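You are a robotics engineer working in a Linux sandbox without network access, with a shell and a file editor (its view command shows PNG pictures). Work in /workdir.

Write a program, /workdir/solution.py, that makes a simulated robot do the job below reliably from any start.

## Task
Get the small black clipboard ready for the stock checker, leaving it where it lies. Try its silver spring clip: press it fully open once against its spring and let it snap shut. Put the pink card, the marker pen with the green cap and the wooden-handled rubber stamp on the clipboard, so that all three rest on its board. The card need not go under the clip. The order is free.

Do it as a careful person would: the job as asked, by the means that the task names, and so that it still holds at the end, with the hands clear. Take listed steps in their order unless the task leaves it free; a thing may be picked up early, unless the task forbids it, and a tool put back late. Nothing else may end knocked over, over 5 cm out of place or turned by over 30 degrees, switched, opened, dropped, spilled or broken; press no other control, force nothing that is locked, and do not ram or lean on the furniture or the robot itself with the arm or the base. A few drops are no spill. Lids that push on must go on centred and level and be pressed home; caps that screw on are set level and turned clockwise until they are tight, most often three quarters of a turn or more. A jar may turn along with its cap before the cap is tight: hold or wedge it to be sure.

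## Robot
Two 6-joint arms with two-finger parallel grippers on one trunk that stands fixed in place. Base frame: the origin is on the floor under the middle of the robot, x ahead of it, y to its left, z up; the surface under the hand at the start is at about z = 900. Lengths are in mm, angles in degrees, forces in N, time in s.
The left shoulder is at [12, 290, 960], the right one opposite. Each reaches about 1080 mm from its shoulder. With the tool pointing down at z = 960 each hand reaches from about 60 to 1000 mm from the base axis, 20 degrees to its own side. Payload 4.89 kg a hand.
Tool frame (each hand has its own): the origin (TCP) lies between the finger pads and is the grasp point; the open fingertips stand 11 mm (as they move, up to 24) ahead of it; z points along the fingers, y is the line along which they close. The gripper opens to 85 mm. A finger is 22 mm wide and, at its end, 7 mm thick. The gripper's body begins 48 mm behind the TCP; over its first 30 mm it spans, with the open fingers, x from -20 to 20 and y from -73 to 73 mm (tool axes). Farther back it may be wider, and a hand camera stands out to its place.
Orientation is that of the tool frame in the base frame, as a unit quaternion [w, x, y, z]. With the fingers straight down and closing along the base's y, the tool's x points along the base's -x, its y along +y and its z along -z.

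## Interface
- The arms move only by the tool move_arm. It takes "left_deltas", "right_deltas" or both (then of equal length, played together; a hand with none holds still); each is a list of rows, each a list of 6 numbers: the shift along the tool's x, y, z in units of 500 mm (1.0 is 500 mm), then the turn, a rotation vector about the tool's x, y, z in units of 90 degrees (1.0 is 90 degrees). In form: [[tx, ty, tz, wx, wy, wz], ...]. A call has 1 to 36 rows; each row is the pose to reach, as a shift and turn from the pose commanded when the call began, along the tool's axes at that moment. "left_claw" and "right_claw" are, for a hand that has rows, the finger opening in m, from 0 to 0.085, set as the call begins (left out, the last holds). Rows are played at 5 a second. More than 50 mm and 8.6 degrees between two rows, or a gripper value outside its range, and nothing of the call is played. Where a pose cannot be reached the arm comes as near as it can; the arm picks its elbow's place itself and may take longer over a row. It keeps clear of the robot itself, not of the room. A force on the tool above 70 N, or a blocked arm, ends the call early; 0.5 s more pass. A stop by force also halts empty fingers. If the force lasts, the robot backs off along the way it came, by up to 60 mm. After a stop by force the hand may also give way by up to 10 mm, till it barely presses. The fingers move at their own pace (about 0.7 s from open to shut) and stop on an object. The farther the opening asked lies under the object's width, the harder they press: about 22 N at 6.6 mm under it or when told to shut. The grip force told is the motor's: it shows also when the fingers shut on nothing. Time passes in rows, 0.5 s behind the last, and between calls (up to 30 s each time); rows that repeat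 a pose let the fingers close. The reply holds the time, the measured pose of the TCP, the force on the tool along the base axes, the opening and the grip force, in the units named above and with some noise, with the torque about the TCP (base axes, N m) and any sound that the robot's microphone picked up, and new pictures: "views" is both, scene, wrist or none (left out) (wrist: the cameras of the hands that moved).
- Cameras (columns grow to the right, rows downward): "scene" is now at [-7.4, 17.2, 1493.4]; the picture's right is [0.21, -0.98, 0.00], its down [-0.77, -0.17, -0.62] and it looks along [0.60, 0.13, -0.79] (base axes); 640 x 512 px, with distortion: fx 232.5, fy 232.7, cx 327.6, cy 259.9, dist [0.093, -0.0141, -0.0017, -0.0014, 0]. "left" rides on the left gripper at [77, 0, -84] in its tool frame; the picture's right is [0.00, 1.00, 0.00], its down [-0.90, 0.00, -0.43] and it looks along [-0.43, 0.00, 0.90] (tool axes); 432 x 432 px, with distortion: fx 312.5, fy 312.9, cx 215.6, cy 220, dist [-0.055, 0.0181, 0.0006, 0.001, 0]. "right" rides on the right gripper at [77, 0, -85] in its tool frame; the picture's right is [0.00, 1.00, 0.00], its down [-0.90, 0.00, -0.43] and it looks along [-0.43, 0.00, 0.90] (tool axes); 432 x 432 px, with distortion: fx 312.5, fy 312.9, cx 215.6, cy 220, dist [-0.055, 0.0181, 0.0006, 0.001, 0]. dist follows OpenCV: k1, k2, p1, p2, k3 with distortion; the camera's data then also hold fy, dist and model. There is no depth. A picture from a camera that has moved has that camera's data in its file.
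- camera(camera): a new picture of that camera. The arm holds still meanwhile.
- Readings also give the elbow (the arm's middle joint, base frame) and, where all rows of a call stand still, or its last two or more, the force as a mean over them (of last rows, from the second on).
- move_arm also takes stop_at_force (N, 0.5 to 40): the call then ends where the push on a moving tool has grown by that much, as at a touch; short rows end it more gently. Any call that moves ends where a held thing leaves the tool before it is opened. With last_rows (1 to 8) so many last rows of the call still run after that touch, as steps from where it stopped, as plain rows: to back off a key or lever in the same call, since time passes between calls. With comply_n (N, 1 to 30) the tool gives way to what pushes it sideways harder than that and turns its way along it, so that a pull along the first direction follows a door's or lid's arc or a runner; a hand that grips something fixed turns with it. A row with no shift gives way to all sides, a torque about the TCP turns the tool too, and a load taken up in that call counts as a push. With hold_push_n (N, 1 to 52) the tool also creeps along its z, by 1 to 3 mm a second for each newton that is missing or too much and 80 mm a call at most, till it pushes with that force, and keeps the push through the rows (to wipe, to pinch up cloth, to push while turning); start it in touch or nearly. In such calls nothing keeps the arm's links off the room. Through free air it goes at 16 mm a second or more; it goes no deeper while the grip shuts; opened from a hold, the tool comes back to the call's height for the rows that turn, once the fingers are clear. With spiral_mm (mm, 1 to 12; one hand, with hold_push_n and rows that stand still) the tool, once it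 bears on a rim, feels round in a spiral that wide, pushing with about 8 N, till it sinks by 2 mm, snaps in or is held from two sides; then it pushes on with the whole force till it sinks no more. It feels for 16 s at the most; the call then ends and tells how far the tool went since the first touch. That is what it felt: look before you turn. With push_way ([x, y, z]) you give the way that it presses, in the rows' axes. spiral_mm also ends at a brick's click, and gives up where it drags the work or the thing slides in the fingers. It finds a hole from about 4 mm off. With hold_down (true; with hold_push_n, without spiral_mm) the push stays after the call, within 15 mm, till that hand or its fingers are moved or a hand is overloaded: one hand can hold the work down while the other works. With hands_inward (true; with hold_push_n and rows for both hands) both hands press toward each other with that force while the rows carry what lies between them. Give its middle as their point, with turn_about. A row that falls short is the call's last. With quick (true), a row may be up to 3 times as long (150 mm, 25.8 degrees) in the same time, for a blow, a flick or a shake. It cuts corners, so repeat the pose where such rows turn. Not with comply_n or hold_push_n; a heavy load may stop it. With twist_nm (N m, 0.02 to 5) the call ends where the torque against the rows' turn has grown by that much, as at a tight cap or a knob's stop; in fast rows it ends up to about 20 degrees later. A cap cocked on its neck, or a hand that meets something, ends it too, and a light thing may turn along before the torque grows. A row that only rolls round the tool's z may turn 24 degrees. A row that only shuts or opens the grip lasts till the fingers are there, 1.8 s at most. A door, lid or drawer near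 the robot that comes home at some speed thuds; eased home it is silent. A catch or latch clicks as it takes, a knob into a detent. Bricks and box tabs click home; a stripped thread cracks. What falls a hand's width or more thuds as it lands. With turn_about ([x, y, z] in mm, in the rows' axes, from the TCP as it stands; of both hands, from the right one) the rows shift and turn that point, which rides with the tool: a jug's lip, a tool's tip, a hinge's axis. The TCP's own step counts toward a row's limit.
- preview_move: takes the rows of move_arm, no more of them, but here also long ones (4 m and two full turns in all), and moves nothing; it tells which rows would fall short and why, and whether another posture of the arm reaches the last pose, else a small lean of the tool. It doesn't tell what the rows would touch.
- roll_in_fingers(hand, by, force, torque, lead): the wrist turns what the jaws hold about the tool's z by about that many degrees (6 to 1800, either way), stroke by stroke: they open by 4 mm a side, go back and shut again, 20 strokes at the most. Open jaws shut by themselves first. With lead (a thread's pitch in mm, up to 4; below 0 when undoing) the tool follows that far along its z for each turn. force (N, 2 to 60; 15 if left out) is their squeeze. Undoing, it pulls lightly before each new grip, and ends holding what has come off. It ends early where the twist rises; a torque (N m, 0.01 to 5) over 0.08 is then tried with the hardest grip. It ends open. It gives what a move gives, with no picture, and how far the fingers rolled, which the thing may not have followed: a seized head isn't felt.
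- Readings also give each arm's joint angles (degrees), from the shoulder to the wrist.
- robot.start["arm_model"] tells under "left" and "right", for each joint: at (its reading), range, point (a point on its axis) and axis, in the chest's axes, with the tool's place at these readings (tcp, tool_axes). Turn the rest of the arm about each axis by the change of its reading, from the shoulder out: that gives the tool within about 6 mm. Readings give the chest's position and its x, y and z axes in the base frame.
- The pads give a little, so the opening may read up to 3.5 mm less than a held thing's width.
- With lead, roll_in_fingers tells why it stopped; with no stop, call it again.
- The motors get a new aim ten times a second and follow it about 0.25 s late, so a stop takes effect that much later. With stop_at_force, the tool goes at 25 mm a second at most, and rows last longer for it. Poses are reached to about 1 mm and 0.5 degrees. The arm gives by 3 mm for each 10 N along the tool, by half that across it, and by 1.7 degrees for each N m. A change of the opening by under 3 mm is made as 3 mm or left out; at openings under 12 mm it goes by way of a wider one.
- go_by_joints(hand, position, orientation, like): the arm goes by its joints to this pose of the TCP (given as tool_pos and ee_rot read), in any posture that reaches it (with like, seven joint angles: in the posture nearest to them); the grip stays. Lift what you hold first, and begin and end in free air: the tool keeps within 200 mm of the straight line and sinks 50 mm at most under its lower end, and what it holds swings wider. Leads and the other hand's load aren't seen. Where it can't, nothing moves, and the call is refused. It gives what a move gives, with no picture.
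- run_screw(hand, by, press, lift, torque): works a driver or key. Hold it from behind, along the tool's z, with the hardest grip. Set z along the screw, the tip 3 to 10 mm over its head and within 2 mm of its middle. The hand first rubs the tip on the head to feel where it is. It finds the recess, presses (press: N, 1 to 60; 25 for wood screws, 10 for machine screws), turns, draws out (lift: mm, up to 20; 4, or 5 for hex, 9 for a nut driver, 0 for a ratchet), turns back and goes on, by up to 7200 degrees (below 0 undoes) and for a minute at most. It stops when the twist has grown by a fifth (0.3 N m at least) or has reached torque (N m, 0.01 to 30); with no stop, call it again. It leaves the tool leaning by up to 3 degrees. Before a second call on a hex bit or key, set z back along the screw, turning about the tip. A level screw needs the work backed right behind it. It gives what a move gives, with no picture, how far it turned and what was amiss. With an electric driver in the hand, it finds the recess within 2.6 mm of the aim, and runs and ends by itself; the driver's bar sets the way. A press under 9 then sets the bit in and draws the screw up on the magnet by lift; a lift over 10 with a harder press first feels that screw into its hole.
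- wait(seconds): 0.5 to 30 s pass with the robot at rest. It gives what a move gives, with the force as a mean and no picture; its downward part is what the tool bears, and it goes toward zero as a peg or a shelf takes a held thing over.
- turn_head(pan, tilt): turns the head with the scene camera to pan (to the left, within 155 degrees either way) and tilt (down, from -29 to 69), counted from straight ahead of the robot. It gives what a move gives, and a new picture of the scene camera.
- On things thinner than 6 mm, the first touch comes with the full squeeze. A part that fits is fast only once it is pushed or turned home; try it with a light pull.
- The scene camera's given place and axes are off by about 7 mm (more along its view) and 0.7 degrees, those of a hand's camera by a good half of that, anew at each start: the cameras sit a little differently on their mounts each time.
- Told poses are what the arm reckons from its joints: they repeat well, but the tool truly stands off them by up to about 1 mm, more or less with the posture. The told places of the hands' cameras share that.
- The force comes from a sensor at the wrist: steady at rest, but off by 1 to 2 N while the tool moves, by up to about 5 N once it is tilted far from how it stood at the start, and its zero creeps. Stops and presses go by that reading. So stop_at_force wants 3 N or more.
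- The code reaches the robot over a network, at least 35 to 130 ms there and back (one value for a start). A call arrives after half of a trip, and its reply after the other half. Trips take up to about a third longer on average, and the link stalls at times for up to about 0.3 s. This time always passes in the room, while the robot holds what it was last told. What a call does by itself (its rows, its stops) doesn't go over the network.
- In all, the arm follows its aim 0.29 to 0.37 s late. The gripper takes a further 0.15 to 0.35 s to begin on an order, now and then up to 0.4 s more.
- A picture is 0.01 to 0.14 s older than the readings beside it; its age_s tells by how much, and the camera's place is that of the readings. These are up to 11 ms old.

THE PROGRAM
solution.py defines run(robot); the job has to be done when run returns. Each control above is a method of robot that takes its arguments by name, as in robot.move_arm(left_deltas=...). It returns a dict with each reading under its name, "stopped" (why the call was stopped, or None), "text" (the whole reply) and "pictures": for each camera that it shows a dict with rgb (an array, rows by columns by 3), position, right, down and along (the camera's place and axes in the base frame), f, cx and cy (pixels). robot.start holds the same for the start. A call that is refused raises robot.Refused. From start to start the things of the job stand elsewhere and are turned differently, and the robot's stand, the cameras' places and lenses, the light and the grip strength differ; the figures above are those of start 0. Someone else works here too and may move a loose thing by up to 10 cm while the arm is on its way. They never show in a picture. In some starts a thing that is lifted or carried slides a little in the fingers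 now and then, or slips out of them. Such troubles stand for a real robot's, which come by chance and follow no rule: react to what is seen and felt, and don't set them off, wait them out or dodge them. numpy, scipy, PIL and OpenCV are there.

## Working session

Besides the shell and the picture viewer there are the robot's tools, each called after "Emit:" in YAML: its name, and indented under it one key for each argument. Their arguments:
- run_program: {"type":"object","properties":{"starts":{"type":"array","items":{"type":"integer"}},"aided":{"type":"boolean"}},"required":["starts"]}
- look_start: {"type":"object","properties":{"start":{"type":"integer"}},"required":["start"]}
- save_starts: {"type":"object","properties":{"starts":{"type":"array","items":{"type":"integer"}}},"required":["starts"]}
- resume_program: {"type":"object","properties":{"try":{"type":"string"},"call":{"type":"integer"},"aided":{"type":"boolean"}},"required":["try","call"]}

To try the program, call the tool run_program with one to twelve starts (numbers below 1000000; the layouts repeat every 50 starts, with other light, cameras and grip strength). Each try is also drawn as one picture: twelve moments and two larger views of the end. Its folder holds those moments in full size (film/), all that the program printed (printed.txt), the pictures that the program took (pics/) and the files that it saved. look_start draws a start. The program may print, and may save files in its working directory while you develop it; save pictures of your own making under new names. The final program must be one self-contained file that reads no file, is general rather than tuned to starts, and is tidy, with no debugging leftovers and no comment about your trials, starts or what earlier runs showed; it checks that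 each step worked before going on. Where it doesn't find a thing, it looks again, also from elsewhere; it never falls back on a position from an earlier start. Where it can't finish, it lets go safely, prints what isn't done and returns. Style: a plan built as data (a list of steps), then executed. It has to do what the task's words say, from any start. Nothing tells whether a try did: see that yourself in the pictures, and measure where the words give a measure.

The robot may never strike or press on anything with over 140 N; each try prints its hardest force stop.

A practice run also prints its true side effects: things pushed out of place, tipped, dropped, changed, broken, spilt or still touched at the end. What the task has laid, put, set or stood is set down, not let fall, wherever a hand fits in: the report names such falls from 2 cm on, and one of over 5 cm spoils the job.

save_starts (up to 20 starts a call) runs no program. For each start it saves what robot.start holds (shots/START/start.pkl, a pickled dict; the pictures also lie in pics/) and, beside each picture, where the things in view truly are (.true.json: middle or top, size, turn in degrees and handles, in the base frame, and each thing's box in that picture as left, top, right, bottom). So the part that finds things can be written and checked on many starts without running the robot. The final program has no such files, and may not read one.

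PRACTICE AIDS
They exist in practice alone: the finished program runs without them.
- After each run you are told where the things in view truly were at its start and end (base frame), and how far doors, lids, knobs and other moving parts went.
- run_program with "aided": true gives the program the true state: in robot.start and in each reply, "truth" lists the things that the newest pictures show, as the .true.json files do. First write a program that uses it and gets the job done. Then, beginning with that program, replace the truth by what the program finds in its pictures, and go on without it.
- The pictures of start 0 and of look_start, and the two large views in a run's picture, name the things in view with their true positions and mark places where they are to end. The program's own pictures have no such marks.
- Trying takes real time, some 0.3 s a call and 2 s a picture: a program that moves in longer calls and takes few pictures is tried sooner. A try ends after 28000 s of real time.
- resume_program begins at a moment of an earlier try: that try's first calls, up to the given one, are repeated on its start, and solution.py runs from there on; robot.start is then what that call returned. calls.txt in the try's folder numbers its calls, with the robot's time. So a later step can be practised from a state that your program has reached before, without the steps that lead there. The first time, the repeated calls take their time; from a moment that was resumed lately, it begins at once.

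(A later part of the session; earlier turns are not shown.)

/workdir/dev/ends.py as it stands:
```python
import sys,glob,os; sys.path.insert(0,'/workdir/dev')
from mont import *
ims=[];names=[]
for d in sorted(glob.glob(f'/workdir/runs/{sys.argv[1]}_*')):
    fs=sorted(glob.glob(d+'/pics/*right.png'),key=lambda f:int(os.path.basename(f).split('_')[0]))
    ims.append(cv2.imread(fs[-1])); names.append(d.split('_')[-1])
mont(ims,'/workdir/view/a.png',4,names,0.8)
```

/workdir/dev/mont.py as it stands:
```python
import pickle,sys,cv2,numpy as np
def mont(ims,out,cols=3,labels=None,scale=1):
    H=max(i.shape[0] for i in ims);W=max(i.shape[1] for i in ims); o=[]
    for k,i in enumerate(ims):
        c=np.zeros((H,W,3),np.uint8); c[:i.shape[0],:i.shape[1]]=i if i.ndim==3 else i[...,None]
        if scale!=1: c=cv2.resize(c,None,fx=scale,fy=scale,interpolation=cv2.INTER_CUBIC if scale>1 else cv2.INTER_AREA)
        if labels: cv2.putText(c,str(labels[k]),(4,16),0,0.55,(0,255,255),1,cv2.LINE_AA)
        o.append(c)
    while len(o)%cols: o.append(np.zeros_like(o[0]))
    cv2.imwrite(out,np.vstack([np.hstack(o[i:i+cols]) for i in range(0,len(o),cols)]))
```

```bash
cd /workdir && cut -c1-170 runs/005_start0/printed.txt | tail -30; sed -n '/^def run/,$p' runs/005_start0/solution.py | head -60; grep -h -i "heard" runs/*/log.txt runs/*/printed.txt | grep -o -i "heard: [a-z ,]*" | sort | uniq -c; sed -n '/^def try_clip/,/clip_tried = True/p' solution.py
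```

```text
2 [ 883.7 -246.   951.2] F [1.8, 0.6, 9.7] gap 0.0 11.9  [859.0, -241.0, 921.0] 8.3
3 [ 883.6 -245.7  949.7] F [2.2, 1.2, 10.9] gap 0.0 12.8  [858.0, -241.0, 921.0] 12.2
4 [ 883.9 -245.9  949. ] F [2.4, -0.5, 12.2] gap 0.0 11.9  [858.0, -241.0, 921.0] 14.1
5 [ 883.9 -245.8  948.1] F [1.8, 1.4, 14.4] gap 0.0 12.2  [858.0, -241.0, 921.0] 16.9
6 [ 884.1 -246.   946.9] F [1.2, 1.5, 15.8] gap 0.0 12.4  [858.0, -241.0, 921.0] 20.8
7 [ 883.8 -246.1  945.6] F [0.8, -1.2, 16.5] gap 0.0 12.3  [858.0, -240.0, 921.0] 25.0 heard: thud
8 [ 883.8 -246.1  945.5] F [-0.2, 0.7, 19.9] gap 0.0 12.1  [858.0, -240.0, 921.0] 25.0
9 [ 883.8 -246.1  945.4] F [-0.7, 0.5, 23.4] gap 0.0 11.7  [858.0, -240.0, 921.0] 25.0
10 [ 883.8 -246.1  945.4] F [-0.9, 0.3, 26.8] gap 0.0 11.9  [858.0, -240.0, 921.0] 25.0
11 [ 883.8 -246.   945.4] F [-1.3, 0.3, 30.2] gap 0.0 11.6  [858.0, -240.0, 921.0] 25.0
12 [ 883.8 -246.   945.3] F [-1.7, 0.2, 33.0] gap 0.0 12.2  [858.0, -240.0, 921.0] 25.0
up [ 883.  -246.  1024.8] F [-0.3, 0.1, -0.2] gap 0.0 16.3  [861.0, -241.0, 920.0] -0.0
 [ 883.  -246.  1024.8] F [-0.3, 0.1, -0.2] gap 0.0 16.3  [787.0, -226.0, 909.0] -102.0 0 [900.0, 919.0]
over card [ 574.4 -161.7  962. ] F [0.1, 0.6, 0.2] gap 44.8 0.1  [556.0, -154.0, 901.0] 157.0 0 [900.0, 902.0]
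touch [ 574.5 -162.1  923.5] F [-0.9, 0.0, 6.9] gap 45.1 0.8  [556.0, -154.0, 901.0] 157.0 0 [900.0, 902.0]
slid [ 493.  -139.2  923.5] F [1.8, -0.6, 5.0] gap 45.1 1.0  [498.0, -139.0, 901.0] 168.0 0 [900.0, 902.0]
up [ 492.8 -139.9 1021.9] F [0.4, 0.4, 0.1] gap 44.8 0.2  [497.0, -139.0, 901.0] 168.0 0 [900.0, 902.0]
up [ 450.1 -200.6 1149.3] F [0.7, 0.5, -0.5] gap 44.8 0.0  [497.0, -139.0, 901.0] 168.0 0 [900.0, 902.0]
[  47.   -11.     0.   131.2   30.2 -137.   -90. ]
flip [ 379.8 -139.8 1080.4] F [-3.0, 1.3, -2.5] gap 44.8 0.0 
[47.1, -11.0, 0.0, 131.2, 30.2, -137.0, -90.3] 38.1
pre [ 360.3 -139.6  899.8] F [-2.5, 0.8, -3.1] gap 29.6 0.2  [497.0, -139.0, 901.0] 168.0 0 [900.0, 902.0]
in [ 423.3 -138.5  897.6] F [-29.6, 7.2, -10.2] gap 34.0 7.1  [497.0, -139.0, 901.0] 168.0 0 [900.0, 902.0]
stopped stopped in row 1 (right hand): the force on the tool passed its limit at 70 N (the readings are from after the stop); the commanded pose is now the measured one
shut [ 421.  -138.6  900.7] F [-6.1, -1.2, 8.9] gap 2.2 16.4 stopped in row 1 (right hand): the force on the tool passed  [498.0, -139.0, 908.0] 169.0 7 [898.0, 917.0]
lift [ 421.8 -139.5 1017.2] F [-2.7, 0.8, -2.8] gap 7.8 0.1  [501.0, -141.0, 901.0] 169.0 0 [900.0, 902.0]
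over [ 678.4 -223.7 1018.7] F [-2.2, 0.5, -1.8] gap 7.8 0.1  [501.0, -141.0, 901.0] 169.0 0 [900.0, 902.0]
down [ 678.3 -224.   961. ] F [-2.0, 1.4, -2.9] gap 7.8 0.0  [501.0, -141.0, 901.0] 169.0 0 [900.0, 902.0]
[14.6, 21.8, 0.0, 101.0, 8.7, -114.3, -79.6]
open [ 678.3 -224.   961.1] F [-2.0, 1.3, -2.7] gap 17.8 0.1  [501.0, -141.0, 901.0] 169.0 0 [900.0, 902.0]
def run(robot):
    b=Bot(robot); h='right'; K=Kin(robot.start['arm_model'][h])
    u=np.array([.978,-.208,0]);v=np.array([.208,.978,0]);C=np.array([785,-225,0])
    def log(tag,name=None):
        r=b.last; t=truth(r,name) if name else None
        print(tag,np.array(r[h+'_tool_pos']),'F',r[h+'_wrist_force'],'gap',r[h+'_finger_gap'],r[h+'_grasp_force'],(r['stopped'] or '')[:60],*([t[k] for k in t if k in('now','centre','yaw','tilt','foot_top_z')] if t else []),*[l for l in r['text'].split('\n') if 'ound' in l or 'hear' in l])
    R=tool(-12,10); z=R[:,2]
    b.move(h,[(C+u*60+Z*1060,R)],claw=0,views='wrist')
    for uu in (93,):
        edge=C+u*uu
        def at(zt): return edge+Z*zt-R[:,0]*11-z*24
        b.move(h,[(at(936),R)],views='wrist',hold=2); log('hover','small clipboard clip')
        for k in range(16):
            d=R.T@np.array([0,0,-12 if k==0 else -2])/500
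            b.last=robot.move_arm(right_deltas=[list(d)+[0,0,0]]*3); log(f'{k}','small clipboard clip')
            if b.last[h+'_wrist_force'][2]>32: break
        b.pic(h)
        d=R.T@np.array([0,0,100.])/500
        b.last=robot.move_arm(right_deltas=[list(d)+[0,0,0]]*3,quick=True,views='wrist'); log('up','small clipboard clip'); log('','small clipboard')
    c=truth(robot.start,'index card'); P=np.array(c['centre']); yaw=(c['yaw']+90)%180-90
    R=tool(yaw-90 if yaw>0 else yaw+90,0); R=tool(yaw,0); ax=rot(Z,yaw)@np.array([1,0,0]); G=P+ax*20
    b.move(h,[([650,-200,1080],tool(0,0)),(G+Z*60,R)],claw=45,views='both'); log('over card','index card')
    b.move(h,[(G+Z*28,R)]); 
    b.last=robot.move_arm(right_deltas=[[0]*6]*8,hold_push_n=6); log('touch','index card')
    p,_=b.pose(h)
    R2=rot(Z,-yaw)@R; goal=np.array([447-38+63.5+20,-140,p[2]])
    b.move(h,[(goal,R2)],step=10,turn=3,hold=1,hold_push_n=6,views='both'); log('slid','index card')
    p,_=b.pose(h)
    b.move(h,[(p+Z*100,R2)],views='both'); log('up','index card')
    b.move(h,[([450,-200,1150],tool(0,0))],views='both'); log('up','index card')
    Rh=tool(0,90,90); pre=np.array([380,-140,1080.])
    q=K.ik(pre,Rh,[45,0,0,130,40,-135,-90]); print(q)
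    b.last=robot.go_by_joints(hand=h,position=list(pre),orientation=R2quat(Rh),like=[float(x) for x in q]); log('flip'); print(b.last[h+'_joint angles'],b.last['clock'])
    b.move(h,[([360,-140,1000],Rh),([360,-140,900.5],Rh)],claw=30,views='both',hold=1); log('pre','index card')
    c=truth(b.last,'index card'); near=c['centre'][0]-63.5
    b.move(h,[([near,c['centre'][1],900.7],Rh)],step=10,hold=1,views='both'); log('in','index card')
    b.move(h,[b.pose(h)],claw=0,hold=5,views='both'); log('shut','index card')
    p,_=b.pose(h)
    b.move(h,[(p+[0,0,15],Rh),(p+[0,0,120],Rh)],step=15,views='both'); log('lift','index card')
    def held(pitch,far_z):
        R=tool(-12,90-pitch,90); return C+u*13-v*21+Z*far_z-R[:,2]*127,R
    b.move(h,[held(22,970)],step=25,turn=4,views='both'); log('over','index card')
    b.move(h,[held(22,913)],step=10,hold=1,views='both'); log('down','index card'); print(b.last[h+'_joint angles'])
    S={}
    robot.turn_head(pan=-15,tilt=40)
    b.move(h,[b.pose(h)],claw=18,hold=4,views='both'); log('open','index card')
    pickle.dump(S,open('ex.pkl','wb'))
     77 heard: thud
def try_clip(job):
    """Push the clip's lever down to its stop with the shut fingers, then whip them away."""
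    board = locate_board(job)
    arm, axes = job.take(job.right), attitude(board.yaw, 10)

    def fingers_at(height):
        return board.place([92, 0, height]) - axes @ [11, 0, fingertip(0)], axes

    arm.travel(*fingers_at(42), gap=0)
    touched = arm.move(fingers_at(20), pace=2, touch=3)
    top = arm.position[2]
    if not touched or not fingers_at(23)[0][2] < top < fingers_at(37)[0][2]:
        raise Trouble("the clip's lever is not where it was seen")
    arm.press(16)
    for _ in range(8):
        before = arm.position[2]
        arm.press(3)
        push, at_stop = arm.read("wrist_force")[2], before - arm.position[2] < 0.4
        if at_stop and push > 22 or push > 45:
            break
    stroke = top - arm.position[2]
    arm.play([(arm.position - 120 * axes[:, 2], axes)] * 3, quick=True)
    if not (at_stop and 5 < stroke < 15):
        raise Trouble("the clip did not open fully")
    job.clip_tried = True
```

```bash
cd /workdir && md5sum solution.py && wc -l solution.py && ls
```

```text
5b667083ac0971fa9a149ba25f8cc94d  solution.py
1208 solution.py
dev
pics
runs
shots
solution.py
src
start0
view
```

Emit:
run_program:
  starts: [40,41,42,43,44,45,46,47,48,49]

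```text
start 40: the program ran to its end; ended at 524 s after 256 calls; force stops 0; side effects: none; picture: runs/042_start40/film.png
truly, at the start (base frame, mm): small clipboard clip middle [859.0, -291.0, 920.0], turned to -0.0 degrees (shut 0.0, open 25.0); index card middle [500.0, -369.0, 901.0], turned -94.0 degrees; small clipboard middle [785.0, -275.0, 909.0], turned -102.0 degrees; marker pen middle [630.0, 227.0, 908.0], turned 0.0 degrees; rubber stamp middle [721.0, 404.0, 939.0], turned 108.0 degrees; sachet middle [564.0, 86.0, 908.0]; handwritten note middle [555.0, -665.0, 900.0], its own corners [[519.0, -591.0, 901.0], [492.0, -718.0, 900.0], [590.0, -739.0, 900.0], [617.0, -612.0, 900.0]], 100% lying open; sachet middle [594.0, -24.0, 908.0]; marker cap middle [630.0, 172.0, 910.0], turned 0.0 degrees; label roll middle [688.0, 10.0, 937.0], turned -80.0 degrees; white label roll middle [707.0, -503.0, 958.0], turned -90.0 degrees; label roll middle [778.0, -45.0, 929.0], turned -20.0 degrees
truly, at the end (base frame, mm): small clipboard clip middle [857.0, -291.0, 920.0], turned to -0.0 degrees (shut 0.0, open 25.0); index card middle [725.0, -280.0, 913.0], turned 168.0 degrees; small clipboard middle [784.0, -275.0, 909.0], turned -102.0 degrees; marker pen middle [771.0, -237.0, 920.0], turned -102.0 degrees; rubber stamp middle [808.0, -300.0, 951.0], turned 78.0 degrees; marker cap middle [502.0, 700.0, 910.0], turned -90.0 degrees; handwritten note middle [555.0, -665.0, 900.0], its own corners [[519.0, -591.0, 901.0], [492.0, -718.0, 900.0], [590.0, -739.0, 900.0], [617.0, -612.0, 900.0]], 100% lying open; white label roll middle [707.0, -503.0, 958.0], turned -90.0 degrees; marker pen middle [557.0, 700.0, 908.0],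 turned -90.0 degrees; low open carton middle [730.0, -462.0, 952.0], turned -107.0 degrees; white label roll middle [743.0, -419.0, 958.0], turned -90.0 degrees
truly, parts that move: small clipboard clip turns from 0 (shut) to 25 (open) degrees: -0 at the start, -0 to 25 on the way, -0 at the end; tape gun pressure roller turns from 0 (shut) to 360 (open) degrees: -0 at the start, -0 to -0 on the way, -0 at the end; tape gun tape roll turns from 0 (shut) to 360 (open) degrees: 0.1 at the start, 0.1 to 0.1 on the way, 0.1 at the end
lay the card on the board: the card is no longer where it was
The clipboard is ready.

start 41: the program ran to its end; ended at 488 s after 228 calls; force stops 0; side effects: none; picture: runs/042_start41/film.png
truly, at the start (base frame, mm): small clipboard clip middle [909.0, -291.0, 920.0], turned to -0.0 degrees (shut 0.0, open 25.0); index card middle [558.0, -390.0, 901.0], turned -73.0 degrees; small clipboard middle [835.0, -275.0, 909.0], turned -102.0 degrees; marker pen middle [680.0, 227.0, 908.0], turned 0.0 degrees; rubber stamp middle [892.0, 354.0, 939.0], turned -179.0 degrees; sachet middle [614.0, 86.0, 908.0]; sachet middle [644.0, -24.0, 908.0]; marker cap middle [680.0, 172.0, 910.0], turned 0.0 degrees; white label roll middle [793.0, -419.0, 958.0], turned -90.0 degrees; white label roll middle [757.0, -503.0, 958.0], turned -90.0 degrees; label roll middle [738.0, 10.0, 937.0], turned -80.0 degrees; low open carton middle [780.0, -462.0, 952.0], turned -107.0 degrees; label roll middle [815.0, -155.0, 929.0], turned -70.0 degrees
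truly, at the end (base frame, mm): small clipboard clip middle [908.0, -291.0, 920.0], turned to -0.0 degrees (shut 0.0, open 25.0); index card middle [776.0, -281.0, 913.0], turned -12.0 degrees; small clipboard middle [834.0, -275.0, 909.0], turned -102.0 degrees; marker pen middle [820.0, -238.0, 920.0], turned -102.0 degrees; rubber stamp middle [857.0, -298.0, 951.0], turned 77.0 degrees; marker cap middle [552.0, 700.0, 910.0], turned -90.0 degrees; handwritten note middle [605.0, -665.0, 900.0], its own corners [[570.0, -591.0, 901.0], [543.0, -718.0, 900.0], [640.0, -739.0, 900.0], [667.0, -612.0, 900.0]], 100% lying open; marker pen middle [607.0, 700.0, 908.0], turned -90.0 degrees; white label roll middle [757.0, -503.0, 958.0], turned -90.0 degrees; low open carton middle [780.0, -462.0, 952.0], turned -107.0 degrees; white label roll middle [793.0, -419.0, 958.0], turned -90.0 degrees
truly, parts that move: small clipboard clip turns from 0 (shut) to 25 (open) degrees: -0 at the start, -0 to 25 on the way, -0 at the end; tape gun pressure roller turns from 0 (shut) to 360 (open) degrees: -0 at the start, -0 to -0 on the way, -0 at the end; tape gun tape roll turns from 0 (shut) to 360 (open) degrees: 0.1 at the start, 0.1 to 0.1 on the way, 0.1 at the end
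The clipboard is ready.

start 42: the program ran to its end; ended at 516 s after 257 calls; force stops 0; side effects: none; picture: runs/042_start42/film.png
truly, at the start (base frame, mm): small clipboard clip middle [859.0, -241.0, 920.0], turned to -0.0 degrees (shut 0.0, open 25.0); index card middle [483.0, -184.0, 901.0], turned -94.0 degrees; small clipboard middle [785.0, -225.0, 909.0], turned -102.0 degrees; marker pen middle [630.0, 277.0, 908.0], turned 0.0 degrees; rubber stamp middle [797.0, 435.0, 939.0], turned 25.0 degrees; sachet middle [564.0, 136.0, 908.0]; marker cap middle [630.0, 222.0, 910.0], turned 0.0 degrees; label roll middle [688.0, 60.0, 937.0], turned -80.0 degrees; sachet middle [594.0, 26.0, 908.0]; white label roll middle [743.0, -369.0, 958.0], turned -90.0 degrees; white label roll middle [707.0, -453.0, 958.0], turned -90.0 degrees; low open carton middle [730.0, -412.0, 952.0], turned -107.0 degrees; label roll middle [765.0, -105.0, 929.0], turned -70.0 degrees; label roll middle [778.0, 5.0, 929.0], turned -20.0 degrees; wad of clear bags middle [890.0, 3.0, 963.0]
truly, at the end (base frame, mm): small clipboard clip middle [857.0, -240.0, 920.0], turned to -0.0 degrees (shut 0.0, open 25.0); index card middle [725.0, -231.0, 913.0], turned 168.0 degrees; small clipboard middle [784.0, -225.0, 909.0], turned -102.0 degrees; marker pen middle [769.0, -188.0, 920.0], turned -103.0 degrees; rubber stamp middle [810.0, -250.0, 951.0], turned -109.0 degrees; handwritten note middle [555.0, -615.0, 900.0], its own corners [[519.0, -541.0, 901.0], [492.0, -668.0, 900.0], [590.0, -689.0, 900.0], [617.0, -562.0, 900.0]], 100% lying open; white label roll middle [707.0, -453.0, 958.0], turned -90.0 degrees; marker cap middle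 [502.0, 750.0, 910.0], turned -90.0 degrees; marker pen middle [557.0, 750.0, 908.0], turned -90.0 degrees; low open carton middle [730.0, -412.0, 952.0], turned -107.0 degrees; white label roll middle [743.0, -369.0, 958.0], turned -90.0 degrees
truly, parts that move: small clipboard clip turns from 0 (shut) to 25 (open) degrees: -0 at the start, -0 to 25 on the way, -0 at the end; tape gun pressure roller turns from 0 (shut) to 360 (open) degrees: -0 at the start, -0 to -0 on the way, -0 at the end; tape gun tape roll turns from 0 (shut) to 360 (open) degrees: 0.1 at the start, 0.1 to 0.1 on the way, 0.1 at the end
put the stamp on the board: the stamp is not in its place on the board
put the stamp on the board: the stamp is not in its place on the board
The clipboard is ready.

start 43: the program ran to its end; ended at 433 s after 212 calls; force stops 0; side effects: none; picture: runs/042_start43/film.png
truly, at the start (base frame, mm): small clipboard clip middle [909.0, -191.0, 920.0], turned to -0.0 degrees (shut 0.0, open 25.0); index card middle [611.0, -41.0, 901.0], turned 38.0 degrees; small clipboard middle [835.0, -175.0, 909.0], turned -102.0 degrees; marker pen middle [680.0, 327.0, 908.0], turned 0.0 degrees; rubber stamp middle [750.0, 450.0, 939.0], turned -40.0 degrees; sachet middle [614.0, 186.0, 908.0]; handwritten note middle [605.0, -565.0, 900.0], its own corners [[570.0, -491.0, 901.0], [543.0, -618.0, 900.0], [640.0, -639.0, 900.0], [667.0, -512.0, 900.0]], 100% lying open; marker cap middle [680.0, 272.0, 910.0], turned 0.0 degrees; sachet middle [644.0, 76.0, 908.0]; label roll middle [738.0, 110.0, 937.0], turned -80.0 degrees; label roll middle [828.0, 55.0, 929.0], turned -20.0 degrees
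truly, at the end (base frame, mm): small clipboard clip middle [907.0, -191.0, 920.0], turned to -0.0 degrees (shut 0.0, open 25.0); index card middle [775.0, -181.0, 913.0], turned -13.0 degrees; small clipboard middle [834.0, -175.0, 909.0], turned -102.0 degrees; marker pen middle [818.0, -137.0, 920.0], turned -102.0 degrees; rubber stamp middle [857.0, -200.0, 951.0], turned -101.0 degrees; handwritten note middle [605.0, -565.0, 900.0], its own corners [[570.0, -491.0, 901.0], [543.0, -618.0, 900.0], [640.0, -639.0, 900.0], [667.0, -512.0, 900.0]], 100% lying open; white label roll middle [757.0, -403.0, 958.0], turned -90.0 degrees; marker cap middle [552.0, 800.0, 910.0], turned -90.0 degrees; sachet middle [614.0, 186.0, 908.0]
truly, parts that move: small clipboard clip turns from 0 (shut) to 25 (open) degrees: -0 at the start, -0 to 25 on the way, -0 at the end; tape gun pressure roller turns from 0 (shut) to 360 (open) degrees: -0 at the start, -0 to -0 on the way, -0 at the end
The clipboard is ready.

start 44: the program ran to its end; ended at 481 s after 249 calls; force stops 0; side effects: none; picture: runs/042_start44/film.png
truly, at the start (base frame, mm): small clipboard clip middle [859.0, -241.0, 920.0], turned to -0.0 degrees (shut 0.0, open 25.0); index card middle [540.0, -309.0, 901.0], turned 95.0 degrees; small clipboard middle [785.0, -225.0, 909.0], turned -102.0 degrees; marker pen middle [630.0, 277.0, 908.0], turned 0.0 degrees; rubber stamp middle [838.0, 273.0, 939.0], turned 89.0 degrees; sachet middle [564.0, 136.0, 908.0]; sachet middle [594.0, 26.0, 908.0]; marker cap middle [630.0, 222.0, 910.0], turned 0.0 degrees; label roll middle [688.0, 60.0, 937.0], turned -80.0 degrees; white label roll middle [707.0, -453.0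, 958.0], turned -90.0 degrees; white label roll middle [743.0, -369.0, 958.0], turned -90.0 degrees; low open carton middle [730.0, -412.0, 952.0], turned -107.0 degrees; handwritten note middle [555.0, -615.0, 900.0], its own corners [[519.0, -541.0, 901.0], [492.0, -668.0, 900.0], [590.0, -689.0, 900.0], [617.0, -562.0, 900.0]], 100% lying open; label roll middle [778.0, 5.0, 929.0], turned -20.0 degrees; label roll middle [765.0, -105.0, 929.0], turned -70.0 degrees
truly, at the end (base frame, mm): small clipboard clip middle [858.0, -241.0, 920.0], turned to -0.0 degrees (shut 0.0, open 25.0); index card middle [709.0, -228.0, 913.0], turned 168.0 degrees; small clipboard middle [784.0, -225.0, 909.0], turned -102.0 degrees; marker pen middle [769.0, -185.0, 920.0], turned 77.0 degrees; rubber stamp middle [803.0, -250.0, 951.0], turned 78.0 degrees; handwritten note middle [555.0, -615.0, 900.0], its own corners [[519.0, -541.0, 901.0], [492.0, -668.0, 900.0], [590.0, -689.0, 900.0], [617.0, -562.0, 900.0]], 100% lying open; white label roll middle [707.0, -453.0, 958.0], turned -90.0 degrees; marker cap middle [502.0, 750.0, 910.0], turned -90.0 degrees; low open carton middle [730.0, -412.0, 952.0], turned -107.0 degrees; marker pen middle [557.0, 750.0, 908.0], turned -90.0 degrees; white label roll middle [743.0, -369.0, 958.0], turned -90.0 degrees
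truly, parts that move: small clipboard clip turns from 0 (shut) to 25 (open) degrees: -0 at the start, -0 to 25 on the way, -0 at the end; tape gun pressure roller turns from 0 (shut) to 360 (open) degrees: -0 at the start, -0 to -0 on the way, -0 at the end
lay the card on the board: the card is no longer where it was
put the marker on the board: it slipped out of the fingers
The clipboard is ready.

start 45: the program ran to its end; ended at 396 s after 198 calls; force stops 0; side effects: none; picture: runs/042_start45/film.png
truly, at the start (base frame, mm): small clipboard clip middle [859.0, -241.0, 920.0], turned to -0.0 degrees (shut 0.0, open 25.0); index card middle [539.0, -120.0, 901.0], turned -4.0 degrees; small clipboard middle [785.0, -225.0, 909.0], turned -102.0 degrees; marker pen middle [630.0, 277.0, 908.0], turned 0.0 degrees; rubber stamp middle [992.0, 319.0, 939.0], turned -57.0 degrees; white label roll middle [743.0, -369.0, 958.0], turned -90.0 degrees; low open carton middle [730.0, -412.0, 952.0], turned -107.0 degrees; white label roll middle [707.0, -453.0, 958.0], turned -90.0 degrees; label roll middle [765.0, -105.0, 929.0], turned -70.0 degrees; sachet middle [564.0, 136.0, 908.0]; marker cap middle [630.0, 222.0, 910.0], turned 0.0 degrees; sachet middle [594.0, 26.0, 908.0]; label roll middle [688.0, 60.0, 937.0], turned -80.0 degrees; label roll middle [778.0, 5.0, 929.0], turned -20.0 degrees; handwritten note middle [555.0, -615.0, 900.0], its own corners [[519.0, -541.0, 901.0], [492.0, -668.0, 900.0], [590.0, -689.0, 900.0], [617.0, -562.0, 900.0]], 100% lying open; wad of clear bags middle [890.0, 3.0, 963.0]
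truly, at the end (base frame, mm): small clipboard clip middle [857.0, -241.0, 920.0], turned to -0.0 degrees (shut 0.0, open 25.0); index card middle [725.0, -230.0, 913.0], turned -12.0 degrees; small clipboard middle [783.0, -225.0, 909.0], turned -102.0 degrees; marker pen middle [771.0, -187.0, 920.0], turned -102.0 degrees; rubber stamp middle [806.0, -250.0, 951.0], turned -102.0 degrees; handwritten note middle [555.0, -615.0, 900.0], its own corners [[519.0, -541.0, 901.0], [492.0, -668.0, 900.0], [590.0, -689.0, 900.0], [617.0, -562.0, 900.0]], 100% lying open; white label roll middle [707.0, -453.0, 958.0], turned -90.0 degrees; marker cap middle [502.0, 750.0, 910.0], turned -90.0 degrees; marker pen middle [557.0, 750.0, 908.0], turned -90.0 degrees; low open carton middle [730.0, -412.0, 952.0], turned -107.0 degrees; white label roll middle [743.0, -369.0, 958.0], turned -90.0 degrees
truly, parts that move: small clipboard clip turns from 0 (shut) to 25 (open) degrees: -0 at the start, -0 to 25 on the way, -0 at the end; tape gun pressure roller turns from 0 (shut) to 360 (open) degrees: -0 at the start, -0 to -0 on the way, -0 at the end; tape gun tape roll turns from 0 (shut) to 360 (open) degrees: 0.1 at the start, 0.1 to 0.1 on the way, 0.1 at the end
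The clipboard is ready.

start 46: the program ran to its end; ended at 430 s after 212 calls; force stops 0; side effects: none; picture: runs/042_start46/film.png
truly, at the start (base frame, mm): small clipboard clip middle [859.0, -291.0, 920.0], turned to -0.0 degrees (shut 0.0, open 25.0); index card middle [508.0, -387.0, 901.0], turned -180.0 degrees; small clipboard middle [785.0, -275.0, 909.0], turned -102.0 degrees; marker pen middle [630.0, 227.0, 908.0], turned 0.0 degrees; rubber stamp middle [949.0, 223.0, 939.0], turned 41.0 degrees; sachet middle [564.0, 86.0, 908.0]; marker cap middle [630.0, 172.0, 910.0], turned 0.0 degrees; label roll middle [688.0, 10.0, 937.0], turned -80.0 degrees; sachet middle [594.0, -24.0, 908.0]; white label roll middle [707.0, -503.0, 958.0], turned -90.0 degrees; white label roll middle [743.0, -419.0, 958.0], turned -90.0 degrees; low open carton middle [730.0, -462.0, 952.0], turned -107.0 degrees; label roll middle [778.0, -45.0, 929.0], turned -20.0 degrees; handwritten note middle [555.0, -665.0, 900.0], its own corners [[520.0, -591.0, 901.0], [493.0, -718.0, 900.0], [590.0, -739.0, 900.0], [617.0, -612.0, 900.0]], 100% lying open; label roll middle [765.0, -155.0, 929.0], turned -70.0 degrees
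truly, at the end (base frame, mm): small clipboard clip middle [857.0, -291.0, 920.0], turned to -0.0 degrees (shut 0.0, open 25.0); index card middle [724.0, -280.0, 913.0], turned 168.0 degrees; small clipboard middle [784.0, -275.0, 909.0], turned -102.0 degrees; marker pen middle [770.0, -238.0, 920.0], turned -102.0 degrees; rubber stamp middle [807.0, -300.0, 951.0], turned 77.0 degrees; marker cap middle [502.0, 700.0, 910.0], turned -90.0 degrees; handwritten note middle [555.0, -665.0, 900.0], its own corners [[520.0, -591.0, 901.0], [493.0, -718.0, 900.0], [590.0, -739.0, 900.0], [617.0, -612.0, 900.0]], 100% lying open; white label roll middle [707.0, -503.0, 958.0], turned -90.0 degrees; marker pen middle [557.0, 700.0, 908.0], turned -90.0 degrees; low open carton middle [730.0, -462.0, 952.0], turned -107.0 degrees; white label roll middle [743.0, -419.0, 958.0], turned -90.0 degrees
truly, parts that move: small clipboard clip turns from 0 (shut) to 25 (open) degrees: -0 at the start, -0 to 25 on the way, -0 at the end; tape gun pressure roller turns from 0 (shut) to 360 (open) degrees: -0 at the start, -0 to -0 on the way, -0 at the end
The clipboard is ready.

start 47: the program ran to its end; ended at 433 s after 228 calls; force stops 0; side effects: none; picture: runs/042_start47/film.png
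truly, at the start (base frame, mm): small clipboard clip middle [909.0, -241.0, 920.0], turned to -0.0 degrees (shut 0.0, open 25.0); index card middle [604.0, -194.0, 901.0], turned -26.0 degrees; small clipboard middle [835.0, -225.0, 909.0], turned -102.0 degrees; marker pen middle [680.0, 277.0, 908.0], turned 0.0 degrees; rubber stamp middle [874.0, 419.0, 939.0], turned -111.0 degrees; sachet middle [614.0, 136.0, 908.0]; marker cap middle [680.0, 222.0, 910.0], turned 0.0 degrees; label roll middle [738.0, 60.0, 937.0], turned -80.0 degrees; sachet middle [644.0, 26.0, 908.0]; handwritten note middle [605.0, -615.0, 900.0], its own corners [[569.0, -541.0, 901.0], [542.0, -668.0, 900.0], [640.0, -689.0, 900.0], [667.0, -562.0, 900.0]], 100% lying open; label roll middle [828.0, 5.0, 929.0], turned -20.0 degrees
truly, at the end (base frame, mm): small clipboard clip middle [908.0, -241.0, 920.0], turned to -0.0 degrees (shut 0.0, open 25.0); index card middle [775.0, -231.0, 913.0], turned -12.0 degrees; small clipboard middle [834.0, -225.0, 909.0], turned -102.0 degrees; marker pen middle [823.0, -188.0, 920.0], turned -102.0 degrees; rubber stamp middle [857.0, -250.0, 951.0], turned -109.0 degrees; handwritten note middle [605.0, -615.0, 900.0], its own corners [[569.0, -541.0, 901.0], [542.0, -668.0, 900.0], [640.0, -689.0, 900.0], [667.0, -562.0, 900.0]], 100% lying open; marker cap middle [552.0, 750.0, 910.0], turned -90.0 degrees; white label roll middle [757.0, -453.0, 958.0], turned -90.0 degrees; marker pen middle [607.0, 750.0, 908.0], turned -90.0 degrees; low open carton middle [780.0, -412.0, 952.0], turned -107.0 degrees
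truly, parts that move: small clipboard clip turns from 0 (shut) to 25 (open) degrees: -0 at the start, -0 to 25 on the way, -0 at the end; tape gun pressure roller turns from 0 (shut) to 360 (open) degrees: -0 at the start, -0 to -0 on the way, -0 at the end; tape gun tape roll turns from 0 (shut) to 360 (open) degrees: 0.1 at the start, 0.1 to 0.1 on the way, 0.1 at the end
lay the card on the board: the card is no longer where it was
The clipboard is ready.

start 48: the program ran to its end; ended at 479 s after 230 calls; force stops 0; side effects: none; picture: runs/042_start48/film.png
truly, at the start (base frame, mm): small clipboard clip middle [859.0, -241.0, 920.0], turned to -0.0 degrees (shut 0.0, open 25.0); index card middle [498.0, -389.0, 901.0], turned -94.0 degrees; small clipboard middle [785.0, -225.0, 909.0], turned -102.0 degrees; marker pen middle [630.0, 277.0, 908.0], turned 0.0 degrees; rubber stamp middle [816.0, 326.0, 939.0], turned -124.0 degrees; sachet middle [564.0, 136.0, 908.0]; label roll middle [688.0, 60.0, 937.0], turned -80.0 degrees; sachet middle [594.0, 26.0, 908.0]; marker cap middle [630.0, 222.0, 910.0], turned 0.0 degrees; label roll middle [778.0, 5.0, 929.0], turned -20.0 degrees; white label roll middle [743.0, -369.0, 958.0], turned -90.0 degrees; white label roll middle [707.0, -453.0, 958.0], turned -90.0 degrees; label roll middle [765.0, -105.0, 929.0], turned -70.0 degrees; low open carton middle [730.0, -412.0, 952.0], turned -107.0 degrees; wad of clear bags middle [890.0, 3.0, 963.0]; handwritten note middle [555.0, -615.0, 900.0], its own corners [[520.0, -541.0, 901.0], [493.0, -668.0, 900.0], [590.0, -689.0, 900.0], [617.0, -562.0, 900.0]], 100% lying open
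truly, at the end (base frame, mm): small clipboard clip middle [857.0, -240.0, 920.0], turned to -0.0 degrees (shut 0.0, open 25.0); index card middle [724.0, -232.0, 913.0], turned 168.0 degrees; small clipboard middle [784.0, -225.0, 909.0], turned -102.0 degrees; marker pen middle [771.0, -188.0, 920.0], turned -102.0 degrees; rubber stamp middle [806.0, -249.0, 951.0], turned -102.0 degrees; handwritten note middle [555.0, -615.0, 900.0], its own corners [[520.0, -541.0, 901.0], [493.0, -668.0, 900.0], [590.0, -689.0, 900.0], [617.0, -562.0, 900.0]], 100% lying open; white label roll middle [707.0, -453.0, 958.0], turned -90.0 degrees; marker cap middle [502.0, 750.0, 910.0], turned -90.0 degrees; marker pen middle [557.0, 750.0, 908.0], turned -90.0 degrees; low open carton middle [730.0, -412.0, 952.0], turned -107.0 degrees; white label roll middle [743.0, -369.0, 958.0], turned -90.0 degrees
truly, parts that move: small clipboard clip turns from 0 (shut) to 25 (open) degrees: -0 at the start, -0 to 25 on the way, -0 at the end; tape gun pressure roller turns from 0 (shut) to 360 (open) degrees: -0 at the start, -0 to -0 on the way, -0 at the end
bring the stamp over: it slipped out of the fingers
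The clipboard is ready.

start 49: the program ran to its end; ended at 469 s after 230 calls; force stops 0; side effects: none; picture: runs/042_start49/film.png
truly, at the start (base frame, mm): small clipboard clip middle [909.0, -291.0, 920.0], turned to -0.0 degrees (shut 0.0, open 25.0); index card middle [627.0, -135.0, 901.0], turned 11.0 degrees; small clipboard middle [835.0, -275.0, 909.0], turned -102.0 degrees; marker pen middle [680.0, 227.0, 908.0], turned 0.0 degrees; rubber stamp middle [981.0, 253.0, 939.0], turned -4.0 degrees; sachet middle [614.0, 86.0, 908.0]; white label roll middle [793.0, -419.0, 958.0], turned -90.0 degrees; white label roll middle [757.0, -503.0, 958.0], turned -90.0 degrees; low open carton middle [780.0, -462.0, 952.0], turned -107.0 degrees; marker cap middle [680.0, 172.0, 910.0], turned 0.0 degrees; sachet middle [644.0, -24.0, 908.0]; label roll middle [738.0, 10.0, 937.0], turned -80.0 degrees; label roll middle [815.0, -155.0, 929.0], turned -70.0 degrees; handwritten note middle [605.0, -665.0, 900.0], its own corners [[569.0, -591.0, 901.0], [542.0, -718.0, 900.0], [640.0, -739.0, 900.0], [667.0, -612.0, 900.0]], 100% lying open
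truly, at the end (base frame, mm): small clipboard clip middle [939.0, -297.0, 920.0], turned to -0.0 degrees (shut 0.0, open 25.0); index card middle [807.0, -288.0, 913.0], turned -12.0 degrees; small clipboard middle [866.0, -281.0, 909.0], turned -102.0 degrees; marker pen middle [852.0, -247.0, 920.0], turned -102.0 degrees; rubber stamp middle [886.0, -303.0, 951.0], turned -102.0 degrees; marker cap middle [552.0, 700.0, 910.0], turned -90.0 degrees; handwritten note middle [605.0, -665.0, 900.0], its own corners [[569.0, -591.0, 901.0], [542.0, -718.0, 900.0], [640.0, -739.0, 900.0], [667.0, -612.0, 900.0]], 100% lying open; marker pen middle [607.0, 700.0, 908.0], turned -90.0 degrees; white label roll middle [762.0, -508.0, 958.0], turned -93.0 degrees; low open carton middle [786.0, -468.0, 952.0], turned -109.0 degrees
truly, parts that move: small clipboard clip turns from 0 (shut) to 25 (open) degrees: -0 at the start, -0 to 25 on the way, -0 at the end; tape gun pressure roller turns from 0 (shut) to 360 (open) degrees: -0 at the start, -0 to -0 on the way, -0 at the end
bring the stamp over: it slipped out of the fingers
The clipboard is ready.
```

```bash
cd /workdir && python3 dev/ends.py 042 && cat runs/042_start49/printed.txt && ls runs/042_start49 && wc -l runs/042_start49/calls.txt && head -c 3000 runs/042_start49/calls.txt
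```

```text
bring the stamp over: it slipped out of the fingers
The clipboard is ready.
calls.txt
film
film.png
pics
printed.txt
solution.py
230 runs/042_start49/calls.txt
1 2.9 s move_arm
2 4.9 s move_arm
3 6.1 s turn_head
4 9.3 s move_arm
5 9.4 s camera
6 12.5 s move_arm
7 13.6 s turn_head
8 16.9 s move_arm
9 17.0 s camera
10 19.6 s move_arm
11 19.8 s camera
12 22.6 s move_arm
13 22.7 s camera
14 25.1 s move_arm
15 25.2 s camera
16 27.8 s move_arm
17 27.9 s camera
18 30.3 s move_arm
19 30.4 s camera
20 32.8 s move_arm
21 32.9 s camera
22 36.0 s move_arm
23 37.2 s turn_head
24 40.8 s move_arm
25 40.9 s camera
26 43.5 s move_arm
27 43.7 s camera
28 46.7 s move_arm
29 46.8 s camera
30 49.2 s move_arm
31 49.4 s camera
32 52.0 s move_arm
33 52.1 s camera
34 54.5 s move_arm
35 54.6 s camera
36 57.0 s move_arm
37 57.1 s camera
38 61.2 s move_arm
39 62.3 s turn_head
40 66.2 s move_arm
41 66.3 s camera
42 69.0 s move_arm
43 69.1 s camera
44 71.7 s move_arm
45 71.8 s camera
46 74.5 s move_arm
47 74.6 s camera
48 76.4 s move_arm
49 81.2 s move_arm
50 83.8 s move_arm
51 85.2 s move_arm
52 86.5 s move_arm
53 87.9 s move_arm
54 89.2 s move_arm
55 90.6 s move_arm
56 91.8 s move_arm
57 93.9 s move_arm
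58 94.0 s camera
59 96.7 s move_arm
60 96.8 s camera
61 100.2 s move_arm
62 100.3 s camera
63 102.9 s move_arm
64 103.0 s camera
65 104.8 s move_arm
66 105.0 s camera
67 106.7 s move_arm
68 111.5 s move_arm
69 111.6 s camera
70 114.0 s move_arm
71 116.3 s move_arm
72 117.6 s move_arm
73 123.7 s move_arm
74 125.5 s move_arm
75 127.4 s move_arm
76 130.0 s move_arm
77 130.1 s camera
78 132.8 s move_arm
79 133.0 s camera
80 135.2 s move_arm
81 140.2 s go_by_joints
82 143.2 s move_arm
83 146.5 s move_arm
84 149.0 s move_arm
85 150.6 s move_arm
86 156.5 s move_arm
87 158.1 s move_arm
88 160.4 s move_arm
89 165.6 s move_arm
90 167.3 s move_arm
91 170.8 s move_arm
92 175.9 s go_by_joints
93 178.7 s move_arm
94 178.8 s camera
95 181.4 s move_arm
96 181.5 s camera
97 184.7 s move_arm
98 185.9 s turn_head
99 190.3 s move_arm
100 190.4 s camera
101 193.1 s move_arm
102 193.2 s camera
103 198.2 s move_arm
104 198.3 s camera
105 202.5 s move_arm
106 202.6 s camera
107 204.9 s move_arm
108 207.7 s move_arm
109 207.8 s camera
110 211.4 s move_arm
111 211.5 s camera
112 213.9 s move_arm
113 215.8 s move_arm
114 221.2 s move_arm
115 222.3 s wait
116 223.9 s move_arm
117 226.0 s move_arm
118 226.1 s camera
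119 228.8 s move_arm
120 228.9 s camera
121 233.5 s move_arm
122 233.6 s camera
123 237.9 s move_arm
124 240.6 s move_arm
125 240.8 s camera
126 244.3 s move_arm
127 244.5 s camera
128 247.1 s move_arm
129 249.1 s move_arm
130 257.1 s move_arm
131 262.1 s move_arm
132 264.5 s move_arm
133 266.6 s move_arm
134 268.2 s move_arm
135 273.4 s move_arm
136 275.7 s move_arm
137 275.9 s camera
138 278.6 s move_arm
139 278.7 s camera
140 281.0 s move_arm
141 284.2 s move_arm
142 284.3 s camera
143 286.9 s move_arm
144 287.1 s camera
145 290.5 s move_arm
146 290.7 s camera
147 295.1 s move_arm
148 299.0 s move_arm
149 299.2 s camera
150 302.9 s move_arm
151 303.1 s camera
152 305.6 s move_arm
153 307.7 s move_arm
154 315.6 s move_arm
155 320.6 s move_arm
156
```

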